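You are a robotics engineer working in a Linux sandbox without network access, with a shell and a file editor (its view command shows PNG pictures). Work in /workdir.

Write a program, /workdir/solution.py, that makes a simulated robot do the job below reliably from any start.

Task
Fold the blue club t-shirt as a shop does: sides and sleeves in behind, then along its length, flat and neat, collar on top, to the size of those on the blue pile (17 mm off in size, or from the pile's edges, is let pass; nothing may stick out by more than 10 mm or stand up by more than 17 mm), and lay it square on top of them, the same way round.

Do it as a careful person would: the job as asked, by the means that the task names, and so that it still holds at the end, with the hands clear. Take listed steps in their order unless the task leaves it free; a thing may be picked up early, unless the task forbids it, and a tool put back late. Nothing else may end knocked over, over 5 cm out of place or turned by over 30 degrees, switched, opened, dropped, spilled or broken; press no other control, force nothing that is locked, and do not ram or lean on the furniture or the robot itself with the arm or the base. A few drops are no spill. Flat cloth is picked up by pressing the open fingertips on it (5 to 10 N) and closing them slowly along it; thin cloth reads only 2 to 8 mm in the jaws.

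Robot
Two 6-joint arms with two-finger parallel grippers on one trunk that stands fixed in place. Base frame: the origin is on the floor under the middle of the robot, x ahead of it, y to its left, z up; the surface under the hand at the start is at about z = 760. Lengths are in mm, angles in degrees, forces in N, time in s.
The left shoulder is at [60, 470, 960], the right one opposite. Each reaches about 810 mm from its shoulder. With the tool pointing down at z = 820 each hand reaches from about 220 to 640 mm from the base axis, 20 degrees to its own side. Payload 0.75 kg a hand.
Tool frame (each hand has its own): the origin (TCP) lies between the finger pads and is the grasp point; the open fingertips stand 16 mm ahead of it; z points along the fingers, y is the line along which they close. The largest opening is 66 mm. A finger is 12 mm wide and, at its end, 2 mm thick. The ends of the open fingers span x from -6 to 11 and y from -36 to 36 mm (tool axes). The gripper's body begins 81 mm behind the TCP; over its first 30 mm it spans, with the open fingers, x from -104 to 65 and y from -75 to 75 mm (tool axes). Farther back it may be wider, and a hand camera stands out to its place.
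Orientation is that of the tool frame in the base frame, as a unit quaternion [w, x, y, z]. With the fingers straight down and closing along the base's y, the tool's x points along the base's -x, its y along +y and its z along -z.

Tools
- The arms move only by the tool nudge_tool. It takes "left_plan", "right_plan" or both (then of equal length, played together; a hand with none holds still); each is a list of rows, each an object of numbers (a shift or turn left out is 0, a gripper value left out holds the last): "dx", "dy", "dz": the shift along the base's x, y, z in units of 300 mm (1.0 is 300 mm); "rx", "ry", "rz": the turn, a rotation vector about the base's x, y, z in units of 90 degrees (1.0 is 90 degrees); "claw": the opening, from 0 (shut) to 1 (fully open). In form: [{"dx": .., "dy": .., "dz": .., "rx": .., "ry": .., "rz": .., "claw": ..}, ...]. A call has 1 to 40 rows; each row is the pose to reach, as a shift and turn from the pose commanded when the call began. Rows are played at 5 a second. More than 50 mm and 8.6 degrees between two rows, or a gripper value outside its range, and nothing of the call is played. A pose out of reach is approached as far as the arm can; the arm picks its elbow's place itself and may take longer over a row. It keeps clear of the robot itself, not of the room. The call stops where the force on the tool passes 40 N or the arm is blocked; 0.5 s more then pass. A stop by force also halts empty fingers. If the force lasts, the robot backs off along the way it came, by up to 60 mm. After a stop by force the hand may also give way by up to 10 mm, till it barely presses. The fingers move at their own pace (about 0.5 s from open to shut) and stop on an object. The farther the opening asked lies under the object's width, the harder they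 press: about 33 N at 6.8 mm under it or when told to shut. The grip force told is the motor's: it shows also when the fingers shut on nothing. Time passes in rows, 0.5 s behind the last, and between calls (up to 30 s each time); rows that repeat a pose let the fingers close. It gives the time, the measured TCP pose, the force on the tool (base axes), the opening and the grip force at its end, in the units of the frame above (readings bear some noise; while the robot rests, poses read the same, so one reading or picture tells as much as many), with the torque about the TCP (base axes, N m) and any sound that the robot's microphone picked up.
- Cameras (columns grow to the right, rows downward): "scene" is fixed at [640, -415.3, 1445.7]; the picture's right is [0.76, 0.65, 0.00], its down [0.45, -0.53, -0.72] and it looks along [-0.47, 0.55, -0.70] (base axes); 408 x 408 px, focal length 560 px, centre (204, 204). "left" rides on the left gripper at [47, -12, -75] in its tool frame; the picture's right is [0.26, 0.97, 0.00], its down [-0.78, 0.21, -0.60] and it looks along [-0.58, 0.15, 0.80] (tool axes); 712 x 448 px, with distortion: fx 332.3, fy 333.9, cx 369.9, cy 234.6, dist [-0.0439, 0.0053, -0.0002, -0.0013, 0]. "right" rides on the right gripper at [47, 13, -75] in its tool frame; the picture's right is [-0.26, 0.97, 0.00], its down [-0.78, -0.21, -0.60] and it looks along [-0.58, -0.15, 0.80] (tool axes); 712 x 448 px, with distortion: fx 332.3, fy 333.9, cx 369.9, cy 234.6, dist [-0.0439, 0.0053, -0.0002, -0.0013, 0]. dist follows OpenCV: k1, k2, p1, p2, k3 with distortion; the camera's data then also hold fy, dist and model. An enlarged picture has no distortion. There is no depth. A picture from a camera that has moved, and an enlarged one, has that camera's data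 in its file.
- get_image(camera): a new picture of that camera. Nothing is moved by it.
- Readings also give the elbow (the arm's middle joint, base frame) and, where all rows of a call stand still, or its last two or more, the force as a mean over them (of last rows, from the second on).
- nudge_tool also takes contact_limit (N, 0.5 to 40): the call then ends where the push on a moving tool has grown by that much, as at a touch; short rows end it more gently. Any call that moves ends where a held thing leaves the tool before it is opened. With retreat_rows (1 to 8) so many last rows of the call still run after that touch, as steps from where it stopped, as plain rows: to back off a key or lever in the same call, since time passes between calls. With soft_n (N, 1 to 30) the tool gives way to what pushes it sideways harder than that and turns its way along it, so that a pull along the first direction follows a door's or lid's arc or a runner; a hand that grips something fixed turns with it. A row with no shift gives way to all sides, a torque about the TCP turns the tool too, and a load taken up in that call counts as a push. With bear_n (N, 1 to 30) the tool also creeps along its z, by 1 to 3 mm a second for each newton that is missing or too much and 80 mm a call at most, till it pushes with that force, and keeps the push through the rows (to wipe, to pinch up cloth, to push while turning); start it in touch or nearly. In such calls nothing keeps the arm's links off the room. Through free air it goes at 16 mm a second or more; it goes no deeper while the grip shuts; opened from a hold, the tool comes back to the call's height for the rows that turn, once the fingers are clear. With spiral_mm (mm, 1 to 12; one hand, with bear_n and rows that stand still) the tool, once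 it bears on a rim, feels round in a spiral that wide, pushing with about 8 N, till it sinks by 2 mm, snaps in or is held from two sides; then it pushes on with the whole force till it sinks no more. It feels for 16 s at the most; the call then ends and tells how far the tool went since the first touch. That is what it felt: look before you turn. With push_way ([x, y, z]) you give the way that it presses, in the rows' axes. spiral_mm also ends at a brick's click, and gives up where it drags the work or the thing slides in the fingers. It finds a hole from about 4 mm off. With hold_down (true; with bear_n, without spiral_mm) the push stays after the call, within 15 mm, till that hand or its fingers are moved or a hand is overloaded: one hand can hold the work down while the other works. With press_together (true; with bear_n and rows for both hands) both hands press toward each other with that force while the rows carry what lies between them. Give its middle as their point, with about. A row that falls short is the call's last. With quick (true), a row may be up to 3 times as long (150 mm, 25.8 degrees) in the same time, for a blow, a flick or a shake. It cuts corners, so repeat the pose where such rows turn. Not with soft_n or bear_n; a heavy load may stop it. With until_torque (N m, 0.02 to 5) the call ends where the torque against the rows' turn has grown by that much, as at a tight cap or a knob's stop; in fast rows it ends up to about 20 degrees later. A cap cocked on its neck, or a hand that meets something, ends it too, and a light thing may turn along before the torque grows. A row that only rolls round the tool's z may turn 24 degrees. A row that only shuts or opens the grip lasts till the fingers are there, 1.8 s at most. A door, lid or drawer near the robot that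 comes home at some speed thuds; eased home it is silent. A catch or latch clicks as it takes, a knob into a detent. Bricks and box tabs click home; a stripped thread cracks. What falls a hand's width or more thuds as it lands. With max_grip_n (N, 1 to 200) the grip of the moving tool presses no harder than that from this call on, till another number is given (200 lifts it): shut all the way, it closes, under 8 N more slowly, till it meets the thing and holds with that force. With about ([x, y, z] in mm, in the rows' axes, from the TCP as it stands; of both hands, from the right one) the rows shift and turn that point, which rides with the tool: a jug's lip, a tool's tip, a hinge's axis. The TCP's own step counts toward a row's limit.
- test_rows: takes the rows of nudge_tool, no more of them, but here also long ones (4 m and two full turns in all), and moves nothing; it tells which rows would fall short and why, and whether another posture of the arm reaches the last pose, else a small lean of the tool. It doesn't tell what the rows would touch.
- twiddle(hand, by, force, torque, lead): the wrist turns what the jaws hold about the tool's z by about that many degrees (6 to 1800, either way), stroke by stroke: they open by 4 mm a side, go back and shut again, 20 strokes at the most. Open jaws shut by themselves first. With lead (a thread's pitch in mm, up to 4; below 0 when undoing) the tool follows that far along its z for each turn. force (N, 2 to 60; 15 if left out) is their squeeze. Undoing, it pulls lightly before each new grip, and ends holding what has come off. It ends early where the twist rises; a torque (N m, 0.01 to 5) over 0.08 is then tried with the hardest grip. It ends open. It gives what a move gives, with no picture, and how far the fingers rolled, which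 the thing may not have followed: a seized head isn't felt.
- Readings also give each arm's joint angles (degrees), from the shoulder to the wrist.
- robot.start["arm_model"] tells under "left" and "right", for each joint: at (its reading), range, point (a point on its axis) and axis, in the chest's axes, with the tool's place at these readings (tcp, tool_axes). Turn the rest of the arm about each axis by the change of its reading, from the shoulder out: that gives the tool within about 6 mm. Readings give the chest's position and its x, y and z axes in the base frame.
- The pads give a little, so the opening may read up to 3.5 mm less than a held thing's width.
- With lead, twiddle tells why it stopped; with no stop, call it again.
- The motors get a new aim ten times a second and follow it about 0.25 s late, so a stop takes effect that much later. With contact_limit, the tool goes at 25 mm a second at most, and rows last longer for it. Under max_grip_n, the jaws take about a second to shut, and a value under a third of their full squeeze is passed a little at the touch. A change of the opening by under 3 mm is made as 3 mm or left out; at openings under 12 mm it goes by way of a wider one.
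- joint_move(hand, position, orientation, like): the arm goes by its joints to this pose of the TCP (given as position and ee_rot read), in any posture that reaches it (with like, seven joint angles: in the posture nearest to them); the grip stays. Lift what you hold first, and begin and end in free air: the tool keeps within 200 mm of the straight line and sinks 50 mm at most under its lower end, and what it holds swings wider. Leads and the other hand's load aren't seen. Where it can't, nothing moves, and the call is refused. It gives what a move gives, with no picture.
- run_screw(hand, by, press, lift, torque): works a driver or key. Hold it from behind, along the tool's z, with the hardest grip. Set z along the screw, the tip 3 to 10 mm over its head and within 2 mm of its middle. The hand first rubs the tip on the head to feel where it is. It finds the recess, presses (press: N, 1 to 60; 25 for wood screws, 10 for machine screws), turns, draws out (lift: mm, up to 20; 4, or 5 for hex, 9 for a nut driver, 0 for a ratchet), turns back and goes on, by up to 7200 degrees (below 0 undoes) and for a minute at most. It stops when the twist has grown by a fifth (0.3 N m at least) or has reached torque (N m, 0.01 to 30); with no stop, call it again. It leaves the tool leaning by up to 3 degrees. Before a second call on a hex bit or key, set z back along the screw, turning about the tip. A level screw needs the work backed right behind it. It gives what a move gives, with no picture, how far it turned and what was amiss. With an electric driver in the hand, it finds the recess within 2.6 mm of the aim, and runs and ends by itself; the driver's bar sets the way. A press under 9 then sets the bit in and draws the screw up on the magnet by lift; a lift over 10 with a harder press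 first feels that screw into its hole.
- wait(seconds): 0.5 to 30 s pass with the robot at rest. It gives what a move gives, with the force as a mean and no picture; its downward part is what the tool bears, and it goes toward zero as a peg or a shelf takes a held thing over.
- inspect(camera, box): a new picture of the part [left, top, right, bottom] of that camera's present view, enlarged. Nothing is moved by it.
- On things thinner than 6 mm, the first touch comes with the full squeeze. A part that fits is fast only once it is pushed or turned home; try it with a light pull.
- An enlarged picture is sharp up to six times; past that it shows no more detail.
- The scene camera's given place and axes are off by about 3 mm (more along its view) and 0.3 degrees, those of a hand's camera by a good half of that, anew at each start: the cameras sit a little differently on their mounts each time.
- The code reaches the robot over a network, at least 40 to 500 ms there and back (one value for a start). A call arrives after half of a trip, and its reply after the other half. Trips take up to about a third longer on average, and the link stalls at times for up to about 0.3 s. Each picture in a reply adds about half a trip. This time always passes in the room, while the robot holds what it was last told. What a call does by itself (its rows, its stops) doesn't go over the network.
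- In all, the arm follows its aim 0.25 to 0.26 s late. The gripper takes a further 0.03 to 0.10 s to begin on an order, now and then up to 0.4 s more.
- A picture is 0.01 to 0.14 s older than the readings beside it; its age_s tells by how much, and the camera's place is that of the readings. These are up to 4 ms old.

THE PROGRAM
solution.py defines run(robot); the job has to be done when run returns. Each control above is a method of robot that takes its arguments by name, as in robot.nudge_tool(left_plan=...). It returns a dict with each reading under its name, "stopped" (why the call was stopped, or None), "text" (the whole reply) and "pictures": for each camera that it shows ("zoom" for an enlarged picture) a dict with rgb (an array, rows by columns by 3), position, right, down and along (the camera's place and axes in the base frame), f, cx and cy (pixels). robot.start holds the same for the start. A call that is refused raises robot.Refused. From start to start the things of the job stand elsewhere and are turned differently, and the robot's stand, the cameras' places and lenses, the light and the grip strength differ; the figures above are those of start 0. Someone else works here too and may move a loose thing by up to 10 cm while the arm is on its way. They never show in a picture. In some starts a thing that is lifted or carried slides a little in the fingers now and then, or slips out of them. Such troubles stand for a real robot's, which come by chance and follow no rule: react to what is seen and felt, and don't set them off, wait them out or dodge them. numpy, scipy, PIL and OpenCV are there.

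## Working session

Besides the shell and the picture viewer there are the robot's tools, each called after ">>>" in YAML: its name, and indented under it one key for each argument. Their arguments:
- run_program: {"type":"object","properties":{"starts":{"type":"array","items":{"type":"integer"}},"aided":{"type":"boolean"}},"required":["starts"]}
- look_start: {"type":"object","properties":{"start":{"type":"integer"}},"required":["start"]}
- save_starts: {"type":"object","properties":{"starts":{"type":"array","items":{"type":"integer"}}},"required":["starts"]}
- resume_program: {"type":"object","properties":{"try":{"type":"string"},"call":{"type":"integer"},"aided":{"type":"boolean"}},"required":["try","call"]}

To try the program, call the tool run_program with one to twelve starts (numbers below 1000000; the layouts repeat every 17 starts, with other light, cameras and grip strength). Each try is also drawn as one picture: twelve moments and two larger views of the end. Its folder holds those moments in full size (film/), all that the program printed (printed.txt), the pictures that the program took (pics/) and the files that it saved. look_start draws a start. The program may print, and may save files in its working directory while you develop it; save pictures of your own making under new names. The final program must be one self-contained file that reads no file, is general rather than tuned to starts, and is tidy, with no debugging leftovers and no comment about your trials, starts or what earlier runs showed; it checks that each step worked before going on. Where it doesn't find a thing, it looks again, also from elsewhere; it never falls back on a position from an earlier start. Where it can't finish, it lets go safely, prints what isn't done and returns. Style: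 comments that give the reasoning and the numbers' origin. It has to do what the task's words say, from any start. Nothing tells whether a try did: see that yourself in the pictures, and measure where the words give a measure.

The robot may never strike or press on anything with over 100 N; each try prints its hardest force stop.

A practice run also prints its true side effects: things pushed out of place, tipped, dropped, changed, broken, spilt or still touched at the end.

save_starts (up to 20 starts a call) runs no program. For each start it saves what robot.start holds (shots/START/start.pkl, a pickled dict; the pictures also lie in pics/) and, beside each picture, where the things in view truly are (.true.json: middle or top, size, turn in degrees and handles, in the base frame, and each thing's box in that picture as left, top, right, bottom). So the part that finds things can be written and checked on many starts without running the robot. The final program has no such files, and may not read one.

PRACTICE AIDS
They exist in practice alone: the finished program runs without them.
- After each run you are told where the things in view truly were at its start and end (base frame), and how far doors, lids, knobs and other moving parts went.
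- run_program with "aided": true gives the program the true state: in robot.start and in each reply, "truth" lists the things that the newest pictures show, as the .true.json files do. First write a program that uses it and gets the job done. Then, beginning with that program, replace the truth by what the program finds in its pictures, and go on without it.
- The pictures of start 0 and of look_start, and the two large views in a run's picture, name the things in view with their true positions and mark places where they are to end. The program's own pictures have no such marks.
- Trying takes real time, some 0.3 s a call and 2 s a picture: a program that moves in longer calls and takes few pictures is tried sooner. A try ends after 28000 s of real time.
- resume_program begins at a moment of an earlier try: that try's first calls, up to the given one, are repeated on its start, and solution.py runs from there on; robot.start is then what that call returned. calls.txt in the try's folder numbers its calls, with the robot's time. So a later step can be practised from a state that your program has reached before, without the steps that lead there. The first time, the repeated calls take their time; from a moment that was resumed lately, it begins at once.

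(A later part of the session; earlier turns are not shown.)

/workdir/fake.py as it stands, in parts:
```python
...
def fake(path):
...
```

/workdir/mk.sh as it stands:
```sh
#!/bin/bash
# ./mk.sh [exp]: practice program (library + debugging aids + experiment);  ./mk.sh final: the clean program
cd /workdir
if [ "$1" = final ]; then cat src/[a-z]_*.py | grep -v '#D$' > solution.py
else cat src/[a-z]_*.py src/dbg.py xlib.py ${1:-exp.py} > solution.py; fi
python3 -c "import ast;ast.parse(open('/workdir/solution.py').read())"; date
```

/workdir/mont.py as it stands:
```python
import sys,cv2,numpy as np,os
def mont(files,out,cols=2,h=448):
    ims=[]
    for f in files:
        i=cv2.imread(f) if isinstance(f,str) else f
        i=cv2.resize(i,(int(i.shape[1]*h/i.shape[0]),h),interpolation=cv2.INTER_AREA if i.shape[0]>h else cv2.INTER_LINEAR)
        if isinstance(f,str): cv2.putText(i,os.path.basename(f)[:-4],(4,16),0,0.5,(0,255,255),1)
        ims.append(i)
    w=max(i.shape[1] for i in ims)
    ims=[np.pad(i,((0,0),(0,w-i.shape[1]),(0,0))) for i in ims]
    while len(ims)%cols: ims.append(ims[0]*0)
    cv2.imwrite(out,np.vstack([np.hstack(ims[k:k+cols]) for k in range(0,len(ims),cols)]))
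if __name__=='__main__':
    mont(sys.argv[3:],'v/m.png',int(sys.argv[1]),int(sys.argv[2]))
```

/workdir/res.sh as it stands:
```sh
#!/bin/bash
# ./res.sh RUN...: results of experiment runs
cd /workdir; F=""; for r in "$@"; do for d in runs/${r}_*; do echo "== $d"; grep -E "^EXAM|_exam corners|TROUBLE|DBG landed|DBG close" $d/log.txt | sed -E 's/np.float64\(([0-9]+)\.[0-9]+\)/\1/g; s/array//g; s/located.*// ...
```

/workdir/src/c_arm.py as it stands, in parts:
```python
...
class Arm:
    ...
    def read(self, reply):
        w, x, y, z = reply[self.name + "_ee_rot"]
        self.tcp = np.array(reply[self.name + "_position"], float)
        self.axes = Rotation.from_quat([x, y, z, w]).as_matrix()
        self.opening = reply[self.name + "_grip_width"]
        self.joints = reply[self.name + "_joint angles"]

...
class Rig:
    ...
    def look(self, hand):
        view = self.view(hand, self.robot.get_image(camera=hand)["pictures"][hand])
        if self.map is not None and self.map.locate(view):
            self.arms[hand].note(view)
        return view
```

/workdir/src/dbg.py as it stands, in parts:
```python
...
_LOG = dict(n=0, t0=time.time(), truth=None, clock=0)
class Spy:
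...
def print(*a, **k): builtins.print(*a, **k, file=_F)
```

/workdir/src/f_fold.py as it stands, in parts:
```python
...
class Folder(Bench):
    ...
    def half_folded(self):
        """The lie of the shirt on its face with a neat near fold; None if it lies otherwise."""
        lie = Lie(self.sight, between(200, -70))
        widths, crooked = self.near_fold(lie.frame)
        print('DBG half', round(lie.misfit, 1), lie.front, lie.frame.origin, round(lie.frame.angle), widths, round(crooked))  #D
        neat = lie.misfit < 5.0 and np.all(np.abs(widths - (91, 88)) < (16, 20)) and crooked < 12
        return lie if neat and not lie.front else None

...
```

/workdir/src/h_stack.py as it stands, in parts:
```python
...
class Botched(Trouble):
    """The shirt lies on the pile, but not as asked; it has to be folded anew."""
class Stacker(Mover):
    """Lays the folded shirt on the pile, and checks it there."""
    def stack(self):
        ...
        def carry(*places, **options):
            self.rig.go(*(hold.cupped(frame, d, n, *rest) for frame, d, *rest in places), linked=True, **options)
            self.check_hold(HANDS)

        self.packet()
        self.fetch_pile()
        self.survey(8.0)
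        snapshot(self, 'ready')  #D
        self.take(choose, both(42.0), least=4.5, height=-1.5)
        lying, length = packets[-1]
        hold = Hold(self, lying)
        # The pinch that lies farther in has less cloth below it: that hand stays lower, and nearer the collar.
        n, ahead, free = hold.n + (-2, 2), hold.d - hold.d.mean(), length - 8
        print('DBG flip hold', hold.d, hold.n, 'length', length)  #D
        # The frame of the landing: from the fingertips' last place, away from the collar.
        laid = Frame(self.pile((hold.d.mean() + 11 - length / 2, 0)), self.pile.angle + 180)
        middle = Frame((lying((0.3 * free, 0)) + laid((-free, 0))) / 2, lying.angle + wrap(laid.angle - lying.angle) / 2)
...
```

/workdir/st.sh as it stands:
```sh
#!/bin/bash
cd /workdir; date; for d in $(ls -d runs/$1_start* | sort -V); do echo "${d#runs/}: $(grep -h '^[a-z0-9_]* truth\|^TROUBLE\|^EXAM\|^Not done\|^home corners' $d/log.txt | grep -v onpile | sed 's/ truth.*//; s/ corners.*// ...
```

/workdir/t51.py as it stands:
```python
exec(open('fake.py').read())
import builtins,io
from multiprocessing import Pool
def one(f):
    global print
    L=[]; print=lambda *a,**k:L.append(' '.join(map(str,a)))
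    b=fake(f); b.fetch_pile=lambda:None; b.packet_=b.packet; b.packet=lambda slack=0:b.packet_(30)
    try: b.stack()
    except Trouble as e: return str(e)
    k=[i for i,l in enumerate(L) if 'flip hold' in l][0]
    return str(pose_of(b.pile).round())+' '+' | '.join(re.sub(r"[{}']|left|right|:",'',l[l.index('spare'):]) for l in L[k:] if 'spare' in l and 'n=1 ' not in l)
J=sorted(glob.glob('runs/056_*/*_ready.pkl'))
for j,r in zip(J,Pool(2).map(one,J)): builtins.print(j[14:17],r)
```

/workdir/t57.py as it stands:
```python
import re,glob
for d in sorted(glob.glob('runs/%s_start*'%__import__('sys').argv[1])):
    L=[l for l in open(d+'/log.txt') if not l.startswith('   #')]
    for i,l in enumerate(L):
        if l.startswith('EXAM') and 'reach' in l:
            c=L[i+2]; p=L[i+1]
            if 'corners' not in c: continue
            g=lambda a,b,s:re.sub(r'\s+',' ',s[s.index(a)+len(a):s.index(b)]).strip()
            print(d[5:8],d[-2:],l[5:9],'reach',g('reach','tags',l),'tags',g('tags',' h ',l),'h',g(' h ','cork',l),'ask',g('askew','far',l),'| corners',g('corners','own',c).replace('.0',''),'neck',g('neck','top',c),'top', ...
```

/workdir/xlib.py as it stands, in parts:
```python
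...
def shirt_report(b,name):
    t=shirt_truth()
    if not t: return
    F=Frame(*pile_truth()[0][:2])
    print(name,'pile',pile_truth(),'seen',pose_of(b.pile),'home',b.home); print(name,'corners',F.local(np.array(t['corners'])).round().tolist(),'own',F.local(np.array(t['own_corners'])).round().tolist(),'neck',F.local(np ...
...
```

```bash
cd /workdir && sed -i 's/least=4.5, height=-1.5/least=4.5, height=-2.0/' src/h_stack.py && sed -i "s/runs\/056_\*/runs\/058_*/; s/if 'flip hold' in l/if 'DBG spots' in l/" t51.py && timeout 500 python3 t51.py | cut -c1-520
```

```text
85/ [397. 176.   6.] spare  4.6,  0.4 gap 15 l f6 l35 r f3 l10 | spare  2.4,  0.7 gap 15 l f6 l33 r f3 l10 | spare  2.5,  0.6 gap 15 l f6 l33 r f3 l10 | spare  2.6,  0.0 gap 16 l f5 l32 r f3 l10 | spare  2.1,  0.5 gap 17 l f5 l36 r f3 l10 | spare  1.2,  1.1 gap 16 l f-59 l6 r f104 l12 | spare  4.5,  0.1 gap 15 l f6 l33 r f3 l10 | spare  2.5,  0.4 gap 16 l f6 l33 r f3 l10 | spare  2.5,  0.3 gap 18 l f6 l33 r f3 l10 | spare  2.6,  -0.2 gap 19 l f5 l32 r f4 l10 | spare  2.4,  0.2 gap 16 l f5 l34 r f3 l10 | spare  1.2,
87/ [412. 175.   4.] spare  6.6,  0.7 gap 17 l f-1 l26 r f-2 l6 | spare  4.0,  0.3 gap 16 l f-1 l24 r f-2 l6 | spare  4.1,  0.2 gap 16 l f-1 l24 r f-2 l6 | spare  2.7,  -0.3 gap 17 l f-1 l22 r f-2 l7 | spare  4.8,  0.1 gap 16 l f-1 l24 r f-2 l6 | spare  0.8,  0.9 gap 14 l f-59 l3 r f104 l12 | spare  6.5,  0.4 gap 15 l f-1 l24 r f-2 l6 | spare  5.1,  0.1 gap 14 l f-1 l22 r f-2 l7 | spare  5.1,  -0.1 gap 14 l f-1 l22 r f-2 l7 | spare  4.0,  -0.6 gap 14 l f-1 l21 r f-2 l7 | spare  5.0,  0.2 gap 15 l f-1 l24 r f-2 l6 |
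90/ [423. 173.  -0.] spare  6.7,  0.5 gap 14 l f4 l26 r f2 l7 | spare  3.8,  0.1 gap 17 l f4 l26 r f2 l7 | spare  3.8,  0.0 gap 18 l f4 l25 r f2 l7 | spare  4.0,  -0.5 gap 18 l f3 l24 r f2 l8 | spare  3.8,  0.2 gap 17 l f3 l26 r f2 l7 | spare  0.8,  0.9 gap 12 l f-59 l4 r f104 l12 | spare  6.7,  0.2 gap 14 l f4 l26 r f2 l7 | spare  3.9,  0.5 gap 17 l f4 l26 r f2 l7 | spare  3.9,  0.4 gap 18 l f4 l25 r f2 l7 | spare  4.1,  -0.1 gap 18 l f3 l25 r f2 l8 | spare  4.2,  0.4 gap 14 l f3 l25 r f2 l7 | spare  0.8,  0.9 gap
90/ [423. 173.  -0.] spare  6.7,  0.3 gap 15 l f4 l27 r f1 l7 | spare  3.4,  0.6 gap 16 l f4 l27 r f2 l7 | spare  3.5,  0.5 gap 17 l f4 l27 r f2 l7 | spare  3.6,  -0.0 gap 17 l f4 l26 r f2 l7 | spare  3.4,  0.4 gap 17 l f3 l28 r f1 l7 | spare  0.8,  0.9 gap 15 l f-59 l3 r f104 l12 | spare  6.6,  0.1 gap 16 l f3 l26 r f1 l4 | spare  5.7,  0.5 gap 14 l f3 l24 r f1 l5 | spare  5.8,  0.4 gap 14 l f3 l23 r f1 l5 | spare  5.9,  -0.1 gap 14 l f3 l23 r f1 l6 | spare  5.7,  0.3 gap 14 l f3 l24 r f1 l4 | spare  0.8,  0.9 gap
91/ [425. 177.  -2.] spare  4.2,  0.3 gap 18 l f1 l45 r f0 l17 | spare  3.5,  0.5 gap 14 l f2 l43 r f0 l17 | spare  3.9,  0.4 gap 14 l f1 l42 r f0 l17 | spare  4.0,  -0.2 gap 14 l f1 l42 r f0 l17 | spare  3.8,  0.4 gap 15 l f1 l44 r f0 l18 | spare  0.9,  0.9 gap 10 l f-59 l4 r f104 l12 | spare  5.7,  0.0 gap 14 l f2 l43 r f0 l17 | spare  3.9,  0.3 gap 15 l f2 l43 r f0 l17 | spare  3.9,  0.1 gap 15 l f1 l42 r f0 l16 | spare  4.0,  -0.4 gap 15 l f1 l42 r f0 l16 | spare  3.6,  0.2 gap 16 l f1 l44 r f0 l17 | spare  0.9
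92/ [399. 198.   4.] spare  6.5,  0.6 gap 15 l f0 l27 r f-1 l10 | spare  6.4,  0.2 gap 16 l f0 l26 r f-1 l9 | spare  6.4,  0.1 gap 17 l f0 l25 r f-1 l9 | spare  6.6,  -0.4 gap 18 l f0 l24 r f-1 l9 | spare  7.2,  0.0 gap 14 l f0 l26 r f-1 l10 | spare  0.9,  0.9 gap 15 l f-59 l4 r f104 l12 | spare  6.4,  0.6 gap 16 l f0 l24 r f-1 l7 | spare  8.7,  0.2 gap 16 l f0 l22 r f-1 l6 | spare  8.7,  0.1 gap 16 l f0 l22 r f-1 l6 | spare  9.0,  -0.4 gap 16 l f0 l21 r f-1 l7 | spare  9.4,  0.0 gap 15 l f0 l22 r f-1 l7 | spare  0
94/ [432. 146.  -4.] spare  4.5,  0.4 gap 14 l f1 l31 r f0 l9 | spare  0.2,  0.6 gap 12 l f1 l29 r f0 l9 | spare  0.2,  0.6 gap 12 l f1 l29 r f0 l9 | spare  0.0,  0.0 gap 13 l f1 l28 r f0 l9 | spare  0.5,  0.5 gap 14 l f0 l32 r f0 l10 | spare  1.2,  1.1 gap 11 l f-59 l6 r f104 l12 | spare  4.4,  0.4 gap 14 l f1 l27 r f0 l6 | spare  2.3,  0.1 gap 15 l f1 l25 r f0 l6 | spare  2.4,  -0.1 gap 15 l f1 l25 r f0 l6 | spare  2.2,  -0.6 gap 15 l f0 l24 r f0 l6 | spare  2.6,  0.1 gap 16 l f0 l28 r f0 l7 | spare  1.2,  1.1 ga
98/ [463. 166.  -2.] spare  3.9,  0.6 gap 16 l f3 l54 r f4 l26 | spare  15.3,  0.7 gap 15 l f3 l52 r f4 l25 | spare  13.3,  0.5 gap 15 l f3 l52 r f4 l25 | spare  -4.7,  -0.0 gap 15 l f2 l51 r f4 l25 | spare  15.2,  0.2 gap 15 l f2 l53 r f4 l26 | spare  0.1,  0.6 gap 14 l f-59 l13 r f104 l13 | spare  3.8,  0.4 gap 15 l f3 l52 r f4 l25 | spare  15.6,  0.5 gap 15 l f3 l52 r f4 l25 | spare  11.3,  0.3 gap 16 l f3 l52 r f4 l24 | spare  -6.8,  -0.2 gap 16 l f2 l51 r f4 l24 | spare  15.2,  0.0 gap 17 l f2 l53 r f4 l25 | s
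99/ [405. 178.   6.] spare  4.5,  0.7 gap 16 l f0 l27 r f-1 l6 | spare  3.6,  0.3 gap 17 l f0 l26 r f-1 l7 | spare  3.6,  0.1 gap 17 l f0 l25 r f-1 l7 | spare  3.1,  -0.4 gap 17 l f0 l24 r f-1 l7 | spare  3.6,  0.1 gap 17 l f0 l26 r f-1 l6 | spare  1.4,  1.2 gap 12 l f-60 l6 r f104 l12 | spare  4.3,  0.6 gap 14 l f0 l24 r f-1 l3 | spare  6.0,  0.3 gap 14 l f0 l22 r f-1 l4 | spare  6.0,  0.2 gap 14 l f0 l22 r f-1 l5 | spare  5.5,  -0.4 gap 14 l f0 l21 r f-1 l5 | spare  5.6,  0.1 gap 15 l f0 l24 r f-1 l4 | spare  1.4
```

```bash
cd /workdir && ls old | tr '\n' ' '; grep -rlE "def (pat|press|flatten|smooth|iron)" old *.py 2>/dev/null | head; ls runs | sed 's/_start.*//' | uniq -c | tr '\n' ' '; ls *.md *.txt 2>/dev/null
```

```text
025 030 031 032 038 040 043 046 046b 048 050 056 057 058 a_head.py b_view.py c_arm.py d_sight.py dbg.py e_cloth.py exp042.py exp_036.py exp_037.py exp_038.py exp_whole.py f_fold.py g_pile.py old/050/b_view.py
old/040/b_view.py
old/040/g_pile.py
old/025/b_view.py
old/046/b_view.py
old/046/g_pile.py
old/038/b_view.py
old/043/b_view.py
old/043/g_pile.py
old/032/b_view.py
      1 002       1 003       2 004       2 005       6 006       4 007       1 008       1 009       1 010       1 011       1 012       1 013       1 014       3 015       1 016       3 017       1 018       1 019      12 020       7 021       2 022      12 023      12 024      12 025       6 026       4 027       1 028      12 029      12 030      12 031      12 032       1 033       1 034       1 035       1 036       1 037       1 038       1 039       1 040       1 041      12 042       1 043       1 044       1 045       1 046       1 047      12 048       1 049      12 050       1 051       1 052       1 053       1 054       1 055      12 056      12 057      12 058 NOTES.md
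```

```bash
cd /workdir && python3 t57.py 058 | cut -c1-200; ./res.sh 058 >/dev/null
```

```text
058 87 0529 reach [122. 98. 108. 100.] tags [4. 2. 0. 0.] h 36.0 ask -3.8 | corners [[-104, 85], [-96, -98], [95, -88], [107, 86]] neck [108. -2.7] top 36.0
058 91 0505 reach [118. 98. 112. 88.] tags [4. 2. 0. 0.] h 40.0 ask -1.4 | corners [[-105, 77], [-100, -89], [122, -59], [88, 97]] neck [107.4 -10.3] top 40.0
058 92 0343 reach [100. 112. 124. 106.] tags [0. 0. 8. 0.] h 38.0 ask 1.6 | corners [[-123, 87], [-108, -91], [66, -96], [75, 107]] neck [89.2 13.8] top 36.0
058 94 0359 reach [106. 90. 118. 96.] tags [0. 0. 0. 2.] h 38.0 ask 4.5 | corners [[-101, 84], [-104, -95], [104, -59], [86, 84]] neck [98.2 13.6] top 40.0
058 98 0700 reach [114. 86. 110. 106.] tags [2. 0. 0. 0.] h 40.0 ask -3.8 | corners [[-102, -90], [80, -104], [96, 78], [-102, 80]] neck [99.5 -7.8] top 40.0
058 99 0382 reach [136. 102. 114. 108.] tags [2. 0. 0. 0.] h 36.0 ask 16.9 | corners [[-107, 76], [-89, -87], [136, -45], [109, 99]] neck [113.6 57.4] top 36.0ls: cannot access 'runs/058_start101/*_exam.png': No such file or directory
ls: cannot access 'runs/058_start85/*_exam.png': No such file or directory
ls: cannot access 'runs/058_start89/*_exam.png': No such file or directory
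ls: cannot access 'runs/058_start90/*_exam.png': No such file or directory
ls: cannot access 'runs/058_start95/*_exam.png': No such file or directory
ls: cannot access 'runs/058_start97/*_exam.png': No such file or directory
```

```bash
cd /workdir; grep -n -E "def [a-z_]+" old/046/g_pile.py old/040/g_pile.py old/exp042.py old/exp_03*.py | grep -i -E "pat|press|flat|smooth|iron"
```

```text
old/046/g_pile.py:196:    def pat(self, spots):
old/040/g_pile.py:141:    def pat(self, spots):
```

View /workdir/v/m.png

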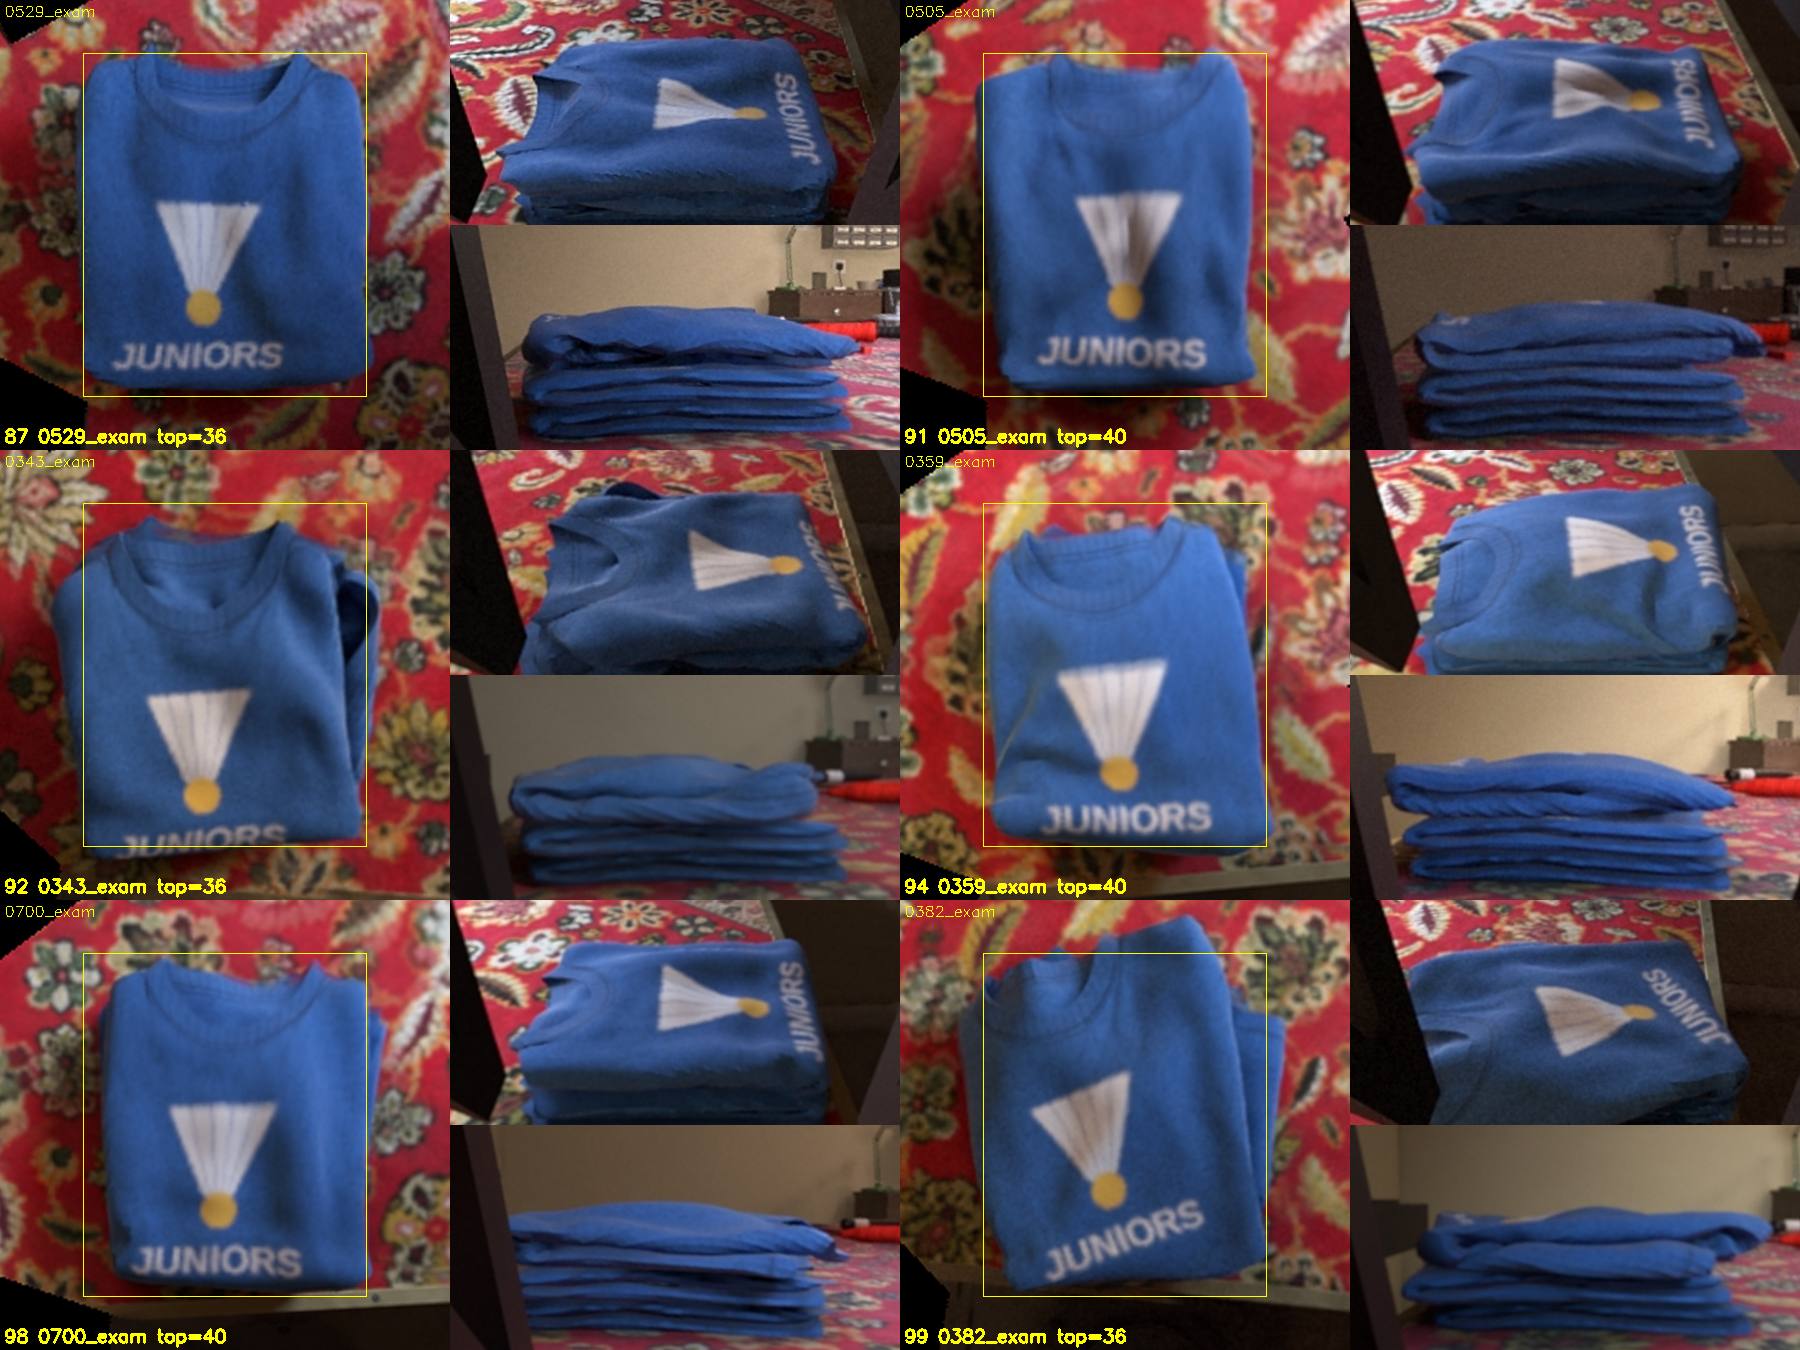

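```bash
cd /workdir && cat > exp.py <<'EOF'
GIVE_UP=790; LAST_ROUND=660
_sq=Stacker.square_up
def square_up(self):
    global LAST_ROUND
    LAST_ROUND=5000
    try: _sq(self); print('ACCEPTED t=%d'%self.rig.clock)
    finally: LAST_ROUND=660
    if self.rig.clock<560: raise Botched('again for practice')
Stacker.square_up=square_up
_st=Stacker.stack
def stack(self):
    if self.rig.clock>(880 if self.home is not None else 800): raise SystemError('enough')
    _st(self)
Stacker.stack=stack
_nu=Stacker.nudge
def nudge(self,*a):
    if self.rig.clock>900: raise SystemError('enough')
    _nu(self,*a)
Stacker.nudge=nudge
_run=run
def run(robot):
    _LOG['model']={k:robot.start[k] for k in ('arm_model','chest position')}
    home=Stacker.bring_home
    def bh(self):
        if self.rig.clock<860: home(self); self.look(['left']); shirt_report(self,'home')
    Stacker.bring_home=bh
    try: _run(Spy(robot))
    except SystemError: print('enough')
EOF
cat > t70.py <<'EOF'
exec(open('fake.py').read())
import builtins
# smoke test of the edited steps on saved states
def one(f,what):
    global print
    L=[]; print=lambda *a,**k:L.append(' '.join(map(str,a)))
    b=fake(f); b.shape=what[1]
    try: getattr(b,what[0])(); r='ok'
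    except Trouble as e: r=str(e)
    builtins.print(f[5:],what,r,[l[:70] for l in L if l.startswith(('DBG far','DBG flank'))][:2],round(b.rig.clock))
for f in sorted(glob.glob('runs/058_*/*_turn.pkl'))[1:12:3]: one(f,('fold_far','spread'))
for f in sorted(glob.glob('runs/058_*/*_open.pkl'))[:12:4]: one(f,('open_up','spread'))
for f in sorted(glob.glob('runs/058_*/*_strip.pkl'))[:1]: one(f,('open_up','folded'))
for f in sorted(glob.glob('runs/058_*/*_onpile.pkl'))[:1]: one(f,('open_up','folded'))
EOF
timeout 400 python3 t70.py; ./mk.sh; mkdir -p old/059 && cp src/*.py exp.py old/059/
```

```text
058_start101/0297_turn.pkl ('fold_far', 'spread') the near fold has come undone [] 0
058_start101/0449_turn.pkl ('fold_far', 'spread') the near fold has come undone [] 0
058_start85/0447_turn.pkl ('fold_far', 'spread') ok ['DBG far hold [ 18.  294.5] [144.3 233.2] fold [87.  97.5]'] 19
058_start87/0379_turn.pkl ('fold_far', 'spread') ok ['DBG far hold [ 25.6 306.5] [151.1 237.2] fold [ 87.  117.3]'] 19
058_start101/0198_open.pkl ('open_up', 'spread') ok [] 48
058_start85/0398_open.pkl ('open_up', 'spread') ok [] 42
058_start89/0190_open.pkl ('open_up', 'spread') ok ['DBG flank 97 [0.7 0.7]', 'DBG flank 97 [0.7 0.7]'] 42
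058_start85/0482_strip.pkl ('open_up', 'folded') ok ['DBG flank 100 [ 0.7 -0.7]'] 71
058_start87/0529_onpile.pkl ('open_up', 'folded') ok ['DBG flank 94 [0.7 0.7]'] 96
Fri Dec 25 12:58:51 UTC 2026
```

>>> run_program:
  starts: [102,103,105,106,107,109,110,111,114,115,116,117]
  aided: true

```text
start 102: the program ran to its end; ended at 880 s after 351 calls; force stops 1, the hardest at 44 N; side effects: none; picture: runs/059_start102/film.png
truly, at the start (base frame, mm): blue club t-shirt middle [469.0, 9.0, 782.0], its own corners (two of the hem, then the upper outer ends) [[516.0, 38.0, 763.0], [466.0, 3.0, 762.0], [429.0, 66.0, 761.0], [527.0, -99.0, 762.0]], the middle of its top edge [428.0, -32.0, 762.0], 22% lying open; folded club t-shirt middle [572.0, 216.0, 791.0], turned -89.0 degrees; folded club t-shirt middle [582.0, 219.0, 770.0], turned -92.0 degrees
truly, at the end (base frame, mm): blue club t-shirt middle [427.0, -168.0, 766.0], its own corners (two of the hem, then the upper outer ends) [[531.0, 54.0, 762.0], [308.0, 30.0, 767.0], [323.0, -311.0, 771.0], [651.0, -241.0, 765.0]], the middle of its top edge [418.0, -351.0, 762.0], 83% lying open
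truly, parts that move: clipper lever turns from 0 (shut) to 16 (open) degrees: -0 at the start, -0 to -0 on the way, -0 at the end

start 103: the program ran to its end; ended at 875 s after 401 calls; force stops 0; side effects: none; picture: runs/059_start103/film.png
truly, at the start (base frame, mm): blue club t-shirt middle [395.0, 77.0, 782.0], its own corners (two of the hem, then the upper outer ends) [[450.0, 80.0, 763.0], [389.0, 73.0, 762.0], [389.0, 147.0, 761.0], [392.0, -46.0, 761.0]], the middle of its top edge [340.0, 62.0, 762.0], 22% lying open; folded club t-shirt middle [445.0, 362.0, 791.0], turned -61.0 degrees; folded club t-shirt middle [451.0, 366.0, 770.0], turned -64.0 degrees
truly, at the end (base frame, mm): blue club t-shirt middle [432.0, -342.0, 778.0], its own corners (two of the hem, then the upper outer ends) [[452.0, -122.0, 764.0], [364.0, -186.0, 783.0], [382.0, -396.0, 786.0], [440.0, -364.0, 761.0]], the middle of its top edge [397.0, -476.0, 781.0], 38% lying open; folded club t-shirt middle [441.0, 362.0, 791.0], turned -59.0 degrees
truly, parts that move: clipper lever turns from 0 (shut) to 16 (open) degrees: -0 at the start, -0 to -0 on the way, -0 at the end; pliers handle turns from 0 (shut) to 32 (open) degrees: -0 at the start, -0 to -0 on the way, -0 at the end

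start 105: the program ran to its end; ended at 927 s after 371 calls; force stops 0; side effects: club pile was pushed out of place; picture: runs/059_start105/film.png
truly, at the start (base frame, mm): blue club t-shirt middle [435.0, 150.0, 782.0], its own corners (two of the hem, then the upper outer ends) [[485.0, 174.0, 763.0], [431.0, 144.0, 762.0], [401.0, 211.0, 761.0], [481.0, 36.0, 762.0]], the middle of its top edge [390.0, 114.0, 762.0], 22% lying open; folded club t-shirt middle [452.0, 415.0, 791.0], turned -92.0 degrees; folded club t-shirt middle [462.0, 417.0, 770.0], turned -94.0 degrees
truly, at the end (base frame, mm): blue club t-shirt middle [433.0, 157.0, 815.0], its own corners (two of the hem, then the upper outer ends) [[545.0, 214.0, 812.0], [525.0, 70.0, 808.0], [471.0, 178.0, 807.0], [464.0, 134.0, 830.0]], the middle of its top edge [534.0, 148.0, 806.0], 27% lying open

start 106: the program ran to its end; ended at 858 s after 354 calls; force stops 0; side effects: none; picture: runs/059_start106/film.png
truly, at the start (base frame, mm): blue club t-shirt middle [406.0, 44.0, 782.0], its own corners (two of the hem, then the upper outer ends) [[444.0, 84.0, 763.0], [404.0, 37.0, 762.0], [353.0, 90.0, 761.0], [488.0, -47.0, 762.0]], the middle of its top edge [376.0, -5.0, 762.0], 22% lying open; folded club t-shirt middle [464.0, 293.0, 791.0], turned -117.0 degrees; folded club t-shirt middle [473.0, 297.0, 770.0], turned -120.0 degrees
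truly, at the end (base frame, mm): blue club t-shirt middle [352.0, -233.0, 765.0], its own corners (two of the hem, then the upper outer ends) [[255.0, 29.0, 765.0], [406.0, -187.0, 766.0], [220.0, -480.0, 758.0], [568.0, -131.0, 763.0]], the middle of its top edge [454.0, -370.0, 762.0], 70% lying open; folded club t-shirt middle [449.0, 307.0, 791.0], turned -114.0 degrees
truly, parts that move: pliers handle turns from 0 (shut) to 32 (open) degrees: -0 at the start, -0 to -0 on the way, -0 at the end; clipper lever turns from 0 (shut) to 16 (open) degrees: -0 at the start, -0 to -0 on the way, -0 at the end

start 107: the program ran to its end; ended at 849 s after 301 calls; force stops 0; side effects: none; picture: runs/059_start107/film.png
truly, at the start (base frame, mm): blue club t-shirt middle [409.0, 146.0, 782.0], its own corners (two of the hem, then the upper outer ends) [[457.0, 174.0, 763.0], [406.0, 140.0, 762.0], [371.0, 204.0, 761.0], [464.0, 36.0, 762.0]], the middle of its top edge [367.0, 107.0, 762.0], 22% lying open; folded club t-shirt middle [492.0, 453.0, 791.0], turned -86.0 degrees; folded club t-shirt middle [504.0, 459.0, 770.0], turned -89.0 degrees
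truly, at the end (base frame, mm): blue club t-shirt middle [354.0, -188.0, 767.0], its own corners (two of the hem, then the upper outer ends) [[249.0, 79.0, 764.0], [412.0, -150.0, 764.0], [279.0, -441.0, 775.0], [562.0, -78.0, 764.0]], the middle of its top edge [454.0, -318.0, 762.0], 66% lying open

start 109: the program ran to its end; ended at 816 s after 311 calls; force stops 0; side effects: none; picture: runs/059_start109/film.png
truly, at the start (base frame, mm): blue club t-shirt middle [445.0, -115.0, 782.0], its own corners (two of the hem, then the upper outer ends) [[493.0, -87.0, 763.0], [442.0, -121.0, 762.0], [407.0, -57.0, 761.0], [501.0, -225.0, 762.0]], the middle of its top edge [403.0, -154.0, 762.0], 22% lying open; folded club t-shirt middle [476.0, 192.0, 791.0], turned -103.0 degrees; folded club t-shirt middle [485.0, 191.0, 770.0], turned -106.0 degrees
truly, at the end (base frame, mm): blue club t-shirt middle [392.0, -134.0, 767.0], its own corners (two of the hem, then the upper outer ends) [[498.0, 57.0, 770.0], [246.0, 47.0, 774.0], [283.0, -246.0, 784.0], [622.0, -234.0, 768.0]], the middle of its top edge [383.0, -318.0, 762.0], 77% lying open

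start 110: the program ran to its end; ended at 815 s after 298 calls; force stops 0; side effects: none; picture: runs/059_start110/film.png
truly, at the start (base frame, mm): blue club t-shirt middle [418.0, -125.0, 782.0], its own corners (two of the hem, then the upper outer ends) [[468.0, -101.0, 763.0], [414.0, -131.0, 762.0], [385.0, -63.0, 761.0], [464.0, -239.0, 762.0]], the middle of its top edge [373.0, -161.0, 762.0], 22% lying open; folded club t-shirt middle [517.0, 263.0, 791.0], turned -73.0 degrees; folded club t-shirt middle [527.0, 274.0, 770.0], turned -76.0 degrees
truly, at the end (base frame, mm): blue club t-shirt middle [369.0, -118.0, 775.0], its own corners (two of the hem, then the upper outer ends) [[352.0, -227.0, 775.0], [410.0, -217.0, 787.0], [330.0, -138.0, 781.0], [370.0, -158.0, 765.0]], the middle of its top edge [376.0, -219.0, 762.0], 26% lying open

start 111: the program ran to its end; ended at 841 s after 338 calls; force stops 0; side effects: none; picture: runs/059_start111/film.png
truly, at the start (base frame, mm): blue club t-shirt middle [441.0, -71.0, 782.0], its own corners (two of the hem, then the upper outer ends) [[494.0, -59.0, 763.0], [435.0, -76.0, 762.0], [422.0, -4.0, 761.0], [459.0, -193.0, 762.0]], the middle of its top edge [388.0, -96.0, 762.0], 22% lying open; folded club t-shirt middle [474.0, 309.0, 791.0], turned -114.0 degrees; folded club t-shirt middle [483.0, 314.0, 770.0], turned -116.0 degrees
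truly, at the end (base frame, mm): blue club t-shirt middle [401.0, -266.0, 767.0], its own corners (two of the hem, then the upper outer ends) [[306.0, 9.0, 769.0], [533.0, -177.0, 762.0], [374.0, -485.0, 779.0], [585.0, -200.0, 767.0]], the middle of its top edge [448.0, -421.0, 762.0], 59% lying open
truly, parts that move: pliers handle turns from 0 (shut) to 32 (open) degrees: -0 at the start, -0 to -0 on the way, -0 at the end; clipper lever turns from 0 (shut) to 16 (open) degrees: -0 at the start, -0 to -0 on the way, -0 at the end

start 114: the program ran to its end; ended at 848 s after 353 calls; force stops 0; side effects: none; picture: runs/059_start114/film.png
truly, at the start (base frame, mm): blue club t-shirt middle [456.0, -50.0, 782.0], its own corners (two of the hem, then the upper outer ends) [[507.0, -28.0, 763.0], [451.0, -55.0, 762.0], [425.0, 13.0, 761.0], [495.0, -166.0, 762.0]], the middle of its top edge [409.0, -83.0, 762.0], 22% lying open; folded club t-shirt middle [488.0, 257.0, 791.0], turned -72.0 degrees; folded club t-shirt middle [497.0, 267.0, 770.0], turned -74.0 degrees
truly, at the end (base frame, mm): blue club t-shirt middle [410.0, -215.0, 768.0], its own corners (two of the hem, then the upper outer ends) [[368.0, -22.0, 766.0], [463.0, 19.0, 762.0], [629.0, -291.0, 762.0], [389.0, -365.0, 769.0]], the middle of its top edge [397.0, -399.0, 762.0], 65% lying open
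truly, parts that move: clipper lever turns from 0 (shut) to 16 (open) degrees: -0 at the start, -0 to -0 on the way, -0 at the end; pliers handle turns from 0 (shut) to 32 (open) degrees: -0 at the start, -0 to -0 on the way, -0 at the end

start 115: the program ran to its end; ended at 872 s after 349 calls; force stops 1, the hardest at 40 N; side effects: none; picture: runs/059_start115/film.png
truly, at the start (base frame, mm): blue club t-shirt middle [498.0, 87.0, 782.0], its own corners (two of the hem, then the upper outer ends) [[543.0, 119.0, 763.0], [495.0, 80.0, 762.0], [455.0, 141.0, 761.0], [563.0, -18.0, 762.0]], the middle of its top edge [460.0, 44.0, 762.0], 22% lying open; folded club t-shirt middle [594.0, 359.0, 791.0], turned -64.0 degrees; folded club t-shirt middle [601.0, 364.0, 770.0], turned -67.0 degrees
truly, at the end (base frame, mm): blue club t-shirt middle [423.0, -207.0, 772.0], its own corners (two of the hem, then the upper outer ends) [[375.0, 49.0, 768.0], [501.0, -58.0, 762.0], [425.0, -274.0, 795.0], [589.0, -210.0, 761.0]], the middle of its top edge [395.0, -379.0, 762.0], 46% lying open
truly, parts that move: clipper lever turns from 0 (shut) to 16 (open) degrees: -0 at the start, -0 to -0 on the way, -0 at the end

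start 116: the program ran to its end; ended at 804 s after 324 calls; force stops 0; side effects: none; picture: runs/059_start116/film.png
truly, at the start (base frame, mm): blue club t-shirt middle [490.0, -12.0, 782.0], its own corners (two of the hem, then the upper outer ends) [[539.0, 14.0, 763.0], [486.0, -18.0, 762.0], [454.0, 48.0, 761.0], [539.0, -125.0, 762.0]], the middle of its top edge [446.0, -49.0, 762.0], 22% lying open; folded club t-shirt middle [577.0, 222.0, 791.0], turned -107.0 degrees; folded club t-shirt middle [587.0, 223.0, 770.0], turned -109.0 degrees
truly, at the end (base frame, mm): blue club t-shirt middle [584.0, 224.0, 816.0], its own corners (two of the hem, then the upper outer ends) [[685.0, 232.0, 811.0], [642.0, 136.0, 811.0], [624.0, 241.0, 806.0], [616.0, 185.0, 836.0]], the middle of its top edge [700.0, 210.0, 796.0], 27% lying open
truly, parts that move: clipper lever turns from 0 (shut) to 16 (open) degrees: -0 at the start, -0 to -0 on the way, -0 at the end; pliers handle turns from 0 (shut) to 32 (open) degrees: -0 at the start, -0 to -0 on the way, -0 at the end

start 117: the program ran to its end; ended at 849 s after 329 calls; force stops 0; side effects: none; picture: runs/059_start117/film.png
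truly, at the start (base frame, mm): blue club t-shirt middle [538.0, -133.0, 782.0], its own corners (two of the hem, then the upper outer ends) [[593.0, -128.0, 763.0], [532.0, -137.0, 762.0], [529.0, -63.0, 761.0], [539.0, -256.0, 762.0]], the middle of its top edge [483.0, -150.0, 762.0], 22% lying open; folded club t-shirt middle [566.0, 253.0, 791.0], turned -95.0 degrees; folded club t-shirt middle [576.0, 251.0, 770.0], turned -98.0 degrees
truly, at the end (base frame, mm): blue club t-shirt middle [467.0, -165.0, 765.0], its own corners (two of the hem, then the upper outer ends) [[669.0, -1.0, 773.0], [673.0, -311.0, 771.0], [366.0, -415.0, 767.0], [374.0, 76.0, 773.0]], the middle of its top edge [457.0, -169.0, 766.0], 74% lying open
```

```bash
cd /workdir && ./st.sh 059; python3 t57.py 059 | cut -c1-200; grep -H ACCEPTED runs/059_*/log.txt; ./res.sh 059 >/dev/null 2>&1
```

```text
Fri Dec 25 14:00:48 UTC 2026
059_start102: 79_line 107_line 148_open 202_turn 230_strip 301_packet 345_ready 409_exam TROUBLE t=409 Botched('again for practice') 427_trouble 490_off 542_line 573_line 604_open 646_line 683_open 726_turn 776_turn 822_turn ('the shirt has not come to lie flat') Not done: the shirt does not lie folded on the pile as asked (the shirt has not come to li home 

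059_start103: 57_line 87_line 124_open 160_open 203_turn 246_turn 298_turn 335_strip 367_packet 433_ready 490_exam TROUBLE t=490 Botched('the shirt stands up by 21 mm') 506_trouble ('the shirt is not in view') 524_trouble ('a move was stopped: stopped in row 19 (right hand): the held thing left the tool; the co 557_trouble 585_line 585_off ('the fingers got no hold of the cloth') 668_trouble ('the fingers got no hold of the cloth') 755_trouble ('the fingers got no hold of the cloth') Not done: the shirt does not lie folded on the pile as asked (the fingers got no hold of t home 

059_start105: 63_line 94_line 137_open 177_line 205_open 261_turn 297_strip 336_packet 388_ready 451_exam TROUBLE t=451 Botched('again for practice') 469_trouble 533_off 582_line 615_line 651_open 697_turn 731_strip 770_packet 784_ready 848_exam 882_exam 918_exam TROUBLE t=918 Botched("the shirt's edges are off the pile's by [-6.  0. -2. 14.] mm") Not done: the shirt does not lie folded on the pile as asked (the shirt's edges are off th 

059_start106: 57_line 90_line 127_open 159_open 207_turn 259_turn 309_turn 345_strip 381_packet 423_ready 482_exam TROUBLE t=482 Botched('the shirt stands up by 21 mm') 499_trouble 542_off ('the shirt is not in view') 584_trouble 638_off 682_line 712_line 744_open 788_line 820_open ('the shirt has not come to lie flat') Not done: the shirt does not lie folded on the pile as asked (the shirt has not come to li home 

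059_start107: 61_line 94_line 131_open 168_line 199_open 281_turn 333_turn 382_turn 435_turn 480_line 519_open 570_turn ('the shirt has not come to lie flat') 592_trouble 627_line 693_open 733_line 767_open 805_line 838_open ('the shirt has not come to lie flat') Not done: the shirt does not lie folded on the pile as asked (the shirt has not come to li home 

059_start109: 59_line 87_line 129_open 164_line 194_open 235_line 270_open 310_line 342_open 381_turn 428_turn 462_strip ('the sides are not folded in straight') 483_trouble ('the sides are not folded in straight') 504_trouble 537_line 567_line 598_open 638_line 672_open 713_turn 761_turn 807_turn ('the shirt has not come to lie flat') Not done: the shirt does not lie folded on the pile as asked (the shirt has not come to li home 

059_start110: 61_line 93_line 133_open 173_line 205_open 247_line 280_open 326_line 360_open 418_turn 456_strip ('the sides are not folded in straight') 478_trouble ('the sides are not folded in straight') 499_trouble 540_line 572_line 608_open 648_turn 694_turn 746_turn 777_strip 814_packet 

059_start111: 58_line 88_line 132_open 170_line 203_open 246_line ('the cloth is out of 268_trouble 303_line 340_open 384_turn 437_turn 470_strip 508_packet 555_ready 613_exam TROUBLE t=613 Botched('the shirt stands up by 19 mm') 630_trouble 692_off 739_line 771_line 798_open ('the shirt has not come to lie flat') Not done: the shirt does not lie folded on the pile as asked (the shirt has not come to li home 

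059_start114: 56_line 89_line 124_open 172_turn 200_strip 243_packet 305_ready 364_exam TROUBLE t=364 Botched('again for practice') 381_trouble 411_off 455_line 486_line 515_open 551_line 584_open 622_turn 668_turn 709_line 745_open 792_turn ('the shirt has not come to lie flat') Not done: the shirt does not lie folded on the pile as asked (the shirt has not come to li home 

059_start115: 60_line 90_line 127_open 179_turn 218_strip 259_packet 387_ready 472_exam TROUBLE t=472 Botched('the shirt stands up by 25 mm') 491_trouble 531_off 579_line 608_line 642_open 684_line 720_open 762_line 802_open ('the shirt has not come to lie flat') Not done: the shirt does not lie folded on the pile as asked (the shirt has not come to li home 

059_start116: 57_line 86_line 125_open 160_line 192_open 233_line 274_open 315_line 351_open 386_open 435_turn 487_turn 527_strip 562_packet 625_ready 708_exam 742_exam TROUBLE t=742 Botched('the shirt stands up by 19 mm') Not done: the shirt does not lie folded on the pile as asked (the shirt stands up by 19 mm home 

059_start117: 60_line 88_line 125_open 165_line 197_open 233_open 277_turn 317_line 354_open 406_turn 451_turn 498_turn 534_strip 569_packet ("the folded shirt is not of the pile's size") 590_trouble ("the folded shirt is not of the pile's size") 610_trouble 644_line 670_line 700_open 736_line 762_open 804_line 839_open ('the shirt has not come to lie flat') Not done: the shirt does not lie folded on the pile as asked (the shirt has not come to li home 

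059 02 0409 reach [106. 96. 118. 100.] tags [0. 2. 2. 0.] h 34.0 ask 0.8 | corners [[-105, 85], [-106, -90], [94, -91], [97, 93]] neck [101.2 -4.4] top 34.0
059 03 0490 reach [108. 94. 110. 96.] tags [2. 0. 0. 0.] h 42.0 ask 3.0 | corners [[-106, 76], [-99, -84], [99, -68], [81, 95]] neck [98.3 7.6] top 42.0
059 05 0451 reach [108. 90. 110. 104.] tags [2. 0. 4. 2.] h 36.0 ask -3.7 | corners [[-102, -97], [96, -87], [95, 81], [-98, 81]] neck [97.9 -9.2] top 37.0
059 05 0848 reach [106. 94. 112. 108.] tags [2. 0. 0. 0.] h 38.0 ask 0.3 | corners [[-102, -93], [81, -102], [91, 95], [-111, 77]] neck [90.7 -6.7] top 37.0
059 05 0882 reach [106. 94. 112. 108.] tags [4. 0. 0. 0.] h 38.0 ask 0.7 | corners [[-100, -94], [83, -97], [91, 95], [-111, 77]] neck [90.6 -5.7] top 38.0
059 05 0918 reach [106. 94. 112. 108.] tags [4. 0. 2. 0.] h 38.0 ask 0.9 | corners [[-100, -94], [80, -100], [91, 95], [-111, 77]] neck [90.5 -4.7] top 38.0
059 06 0482 reach [116. 90. 112. 90.] tags [4. 0. 0. 0.] h 42.0 ask -2.4 | corners [[-101, 84], [-106, -88], [107, -74], [91, 88]] neck [105.2 -10.2] top 40.0
059 11 0613 reach [110. 88. 120. 110.] tags [4. 2. 0. 4.] h 40.0 ask -3.9 | corners [[-116, -89], [115, -64], [91, 81], [-105, 84]] neck [ 97.6 -14.5] top 39.0
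059 14 0364 reach [108. 96. 114. 94.] tags [0. 0. 2. 0.] h 32.0 ask 5.7 | corners [[-115, 73], [-99, -98], [94, -82], [77, 95]] neck [93.7 17.6] top 34.0
059 15 0472 reach [112. 86. 126. 104.] tags [2. 2. 2. 0.] h 46.0 ask 4.2 | corners [[-116, -77], [68, -102], [93, 77], [-105, 79]] neck [ 92.6 -15.8] top 46.0
059 16 0708 reach [112. 90. 118. 108.] tags [2. 0. 0. 2.] h 36.0 ask 1.2 | corners [[-83, 90], [-95, -90], [106, -82], [131, 66]] neck [117.9 12.7] top 39.0
059 16 0742 reach [110. 90. 118. 108.] tags [0. 0. 0. 6.] h 40.0 ask 3.3 | corners [[-82, 90], [-92, -89], [106, -82], [132, 67]] neck [119.2 14.6] top 41.0
runs/059_start102/log.txt:ACCEPTED t=409
runs/059_start105/log.txt:ACCEPTED t=451
runs/059_start114/log.txt:ACCEPTED t=364
```

```bash
cd /workdir && for d in runs/059_*; do echo "== ${d#runs/}"; grep -E "^DBG (half|side hold)|_turn truth|_strip truth" $d/log.txt | sed -E 's/ truth.*//; s/DBG side hold.*lying/  LY/; s/DBG half/HALF/; s/\[[ 0-9.-]+\] (-?[0-9]+) \[/\1 [/' | uniq | tr '\n' ' ' | sed 's/  LY/\n  LY/g'; echo; done | cut -c1-170
```

```text
== 059_start102

  LY 314 True 0202_turn HALF 2.7 False 273 [82.2 88.1] 5 0230_strip 
  LY 304 False 0726_turn 
  LY 268 True 0776_turn HALF 7.7 False 272 [56.2 70.2] 11 
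  LY 273 False 0822_turn 
== 059_start103

  LY 318 False 0203_turn 
  LY 280 False 0246_turn 
  LY 262 True 0298_turn HALF 3.3 False 273 [80.7 91.1] 4 0335_strip 
== 059_start105

  LY 321 True 0261_turn HALF 3.9 False 273 [80.2 92.1] 11 0297_strip 
  LY 312 True 0697_turn HALF 3.0 False 269 [97.5 93.5] 4 0731_strip 
== 059_start106

  LY 318 True 0207_turn HALF 3.8 False 281 [ 59.8 105.2] 4 
  LY 276 False 0259_turn 
  LY 269 True 0309_turn HALF 3.1 False 268 [103.3  94.4] 7 0345_strip 
== 059_start107

  LY 318 False 0281_turn 
  LY 278 True 0333_turn HALF 7.7 False 277 [50.  78.7] 8 
  LY 277 False 0382_turn 
  LY 273 True 0435_turn HALF 8.9 False 280 [45.9 78.2] 12 
  LY 305 True 0570_turn HALF 2.5 False 276 [62.  84.7] 4 
== 059_start109

  LY 317 False 0381_turn 
  LY 268 True 0428_turn HALF 3.0 False 271 [87.1 92.2] 5 0462_strip 
  LY 317 False 0713_turn 
  LY 277 True 0761_turn HALF 8.5 False 277 [46.3 86.5] 6 
  LY 276 False 0807_turn 
== 059_start110

  LY 314 True 0418_turn HALF 3.8 False 268 [91.2 77.5] 7 0456_strip 
  LY 306 False 0648_turn 
  LY 271 False 0694_turn 
  LY 273 True 0746_turn HALF 2.5 False 270 [92.4 94.8] 5 0777_strip 
== 059_start111

  LY 320 False 0384_turn 
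  LY 269 True 0437_turn HALF 2.9 False 269 [94.9 91.9] 7 0470_strip 
== 059_start114

  LY 311 True 0172_turn HALF 3.0 False 272 [78.6 76. ] 5 0200_strip 
  LY 318 False 0622_turn 
  LY 279 True 0668_turn HALF 7.3 False 271 [93.1 77.6] 28 
  LY 316 True 0792_turn HALF 5.3 False 283 [41.4 85. ] 9 
== 059_start115

  LY 312 True 0179_turn HALF 3.2 False 270 [95.7 90.7] 9 0218_strip 
== 059_start116

  LY 321 False 0435_turn 
  LY 268 True 0487_turn HALF 3.5 False 265 [89.9 74.5] 7 0527_strip 
== 059_start117

  LY 323 False 0277_turn 
  LY 315 True 0406_turn HALF 3.6 False 278 [64.9 97.2] 8 
  LY 272 False 0451_turn 
  LY 266 True 0498_turn HALF 2.9 False 265 [96.  70.2] 6 0534_strip 
```

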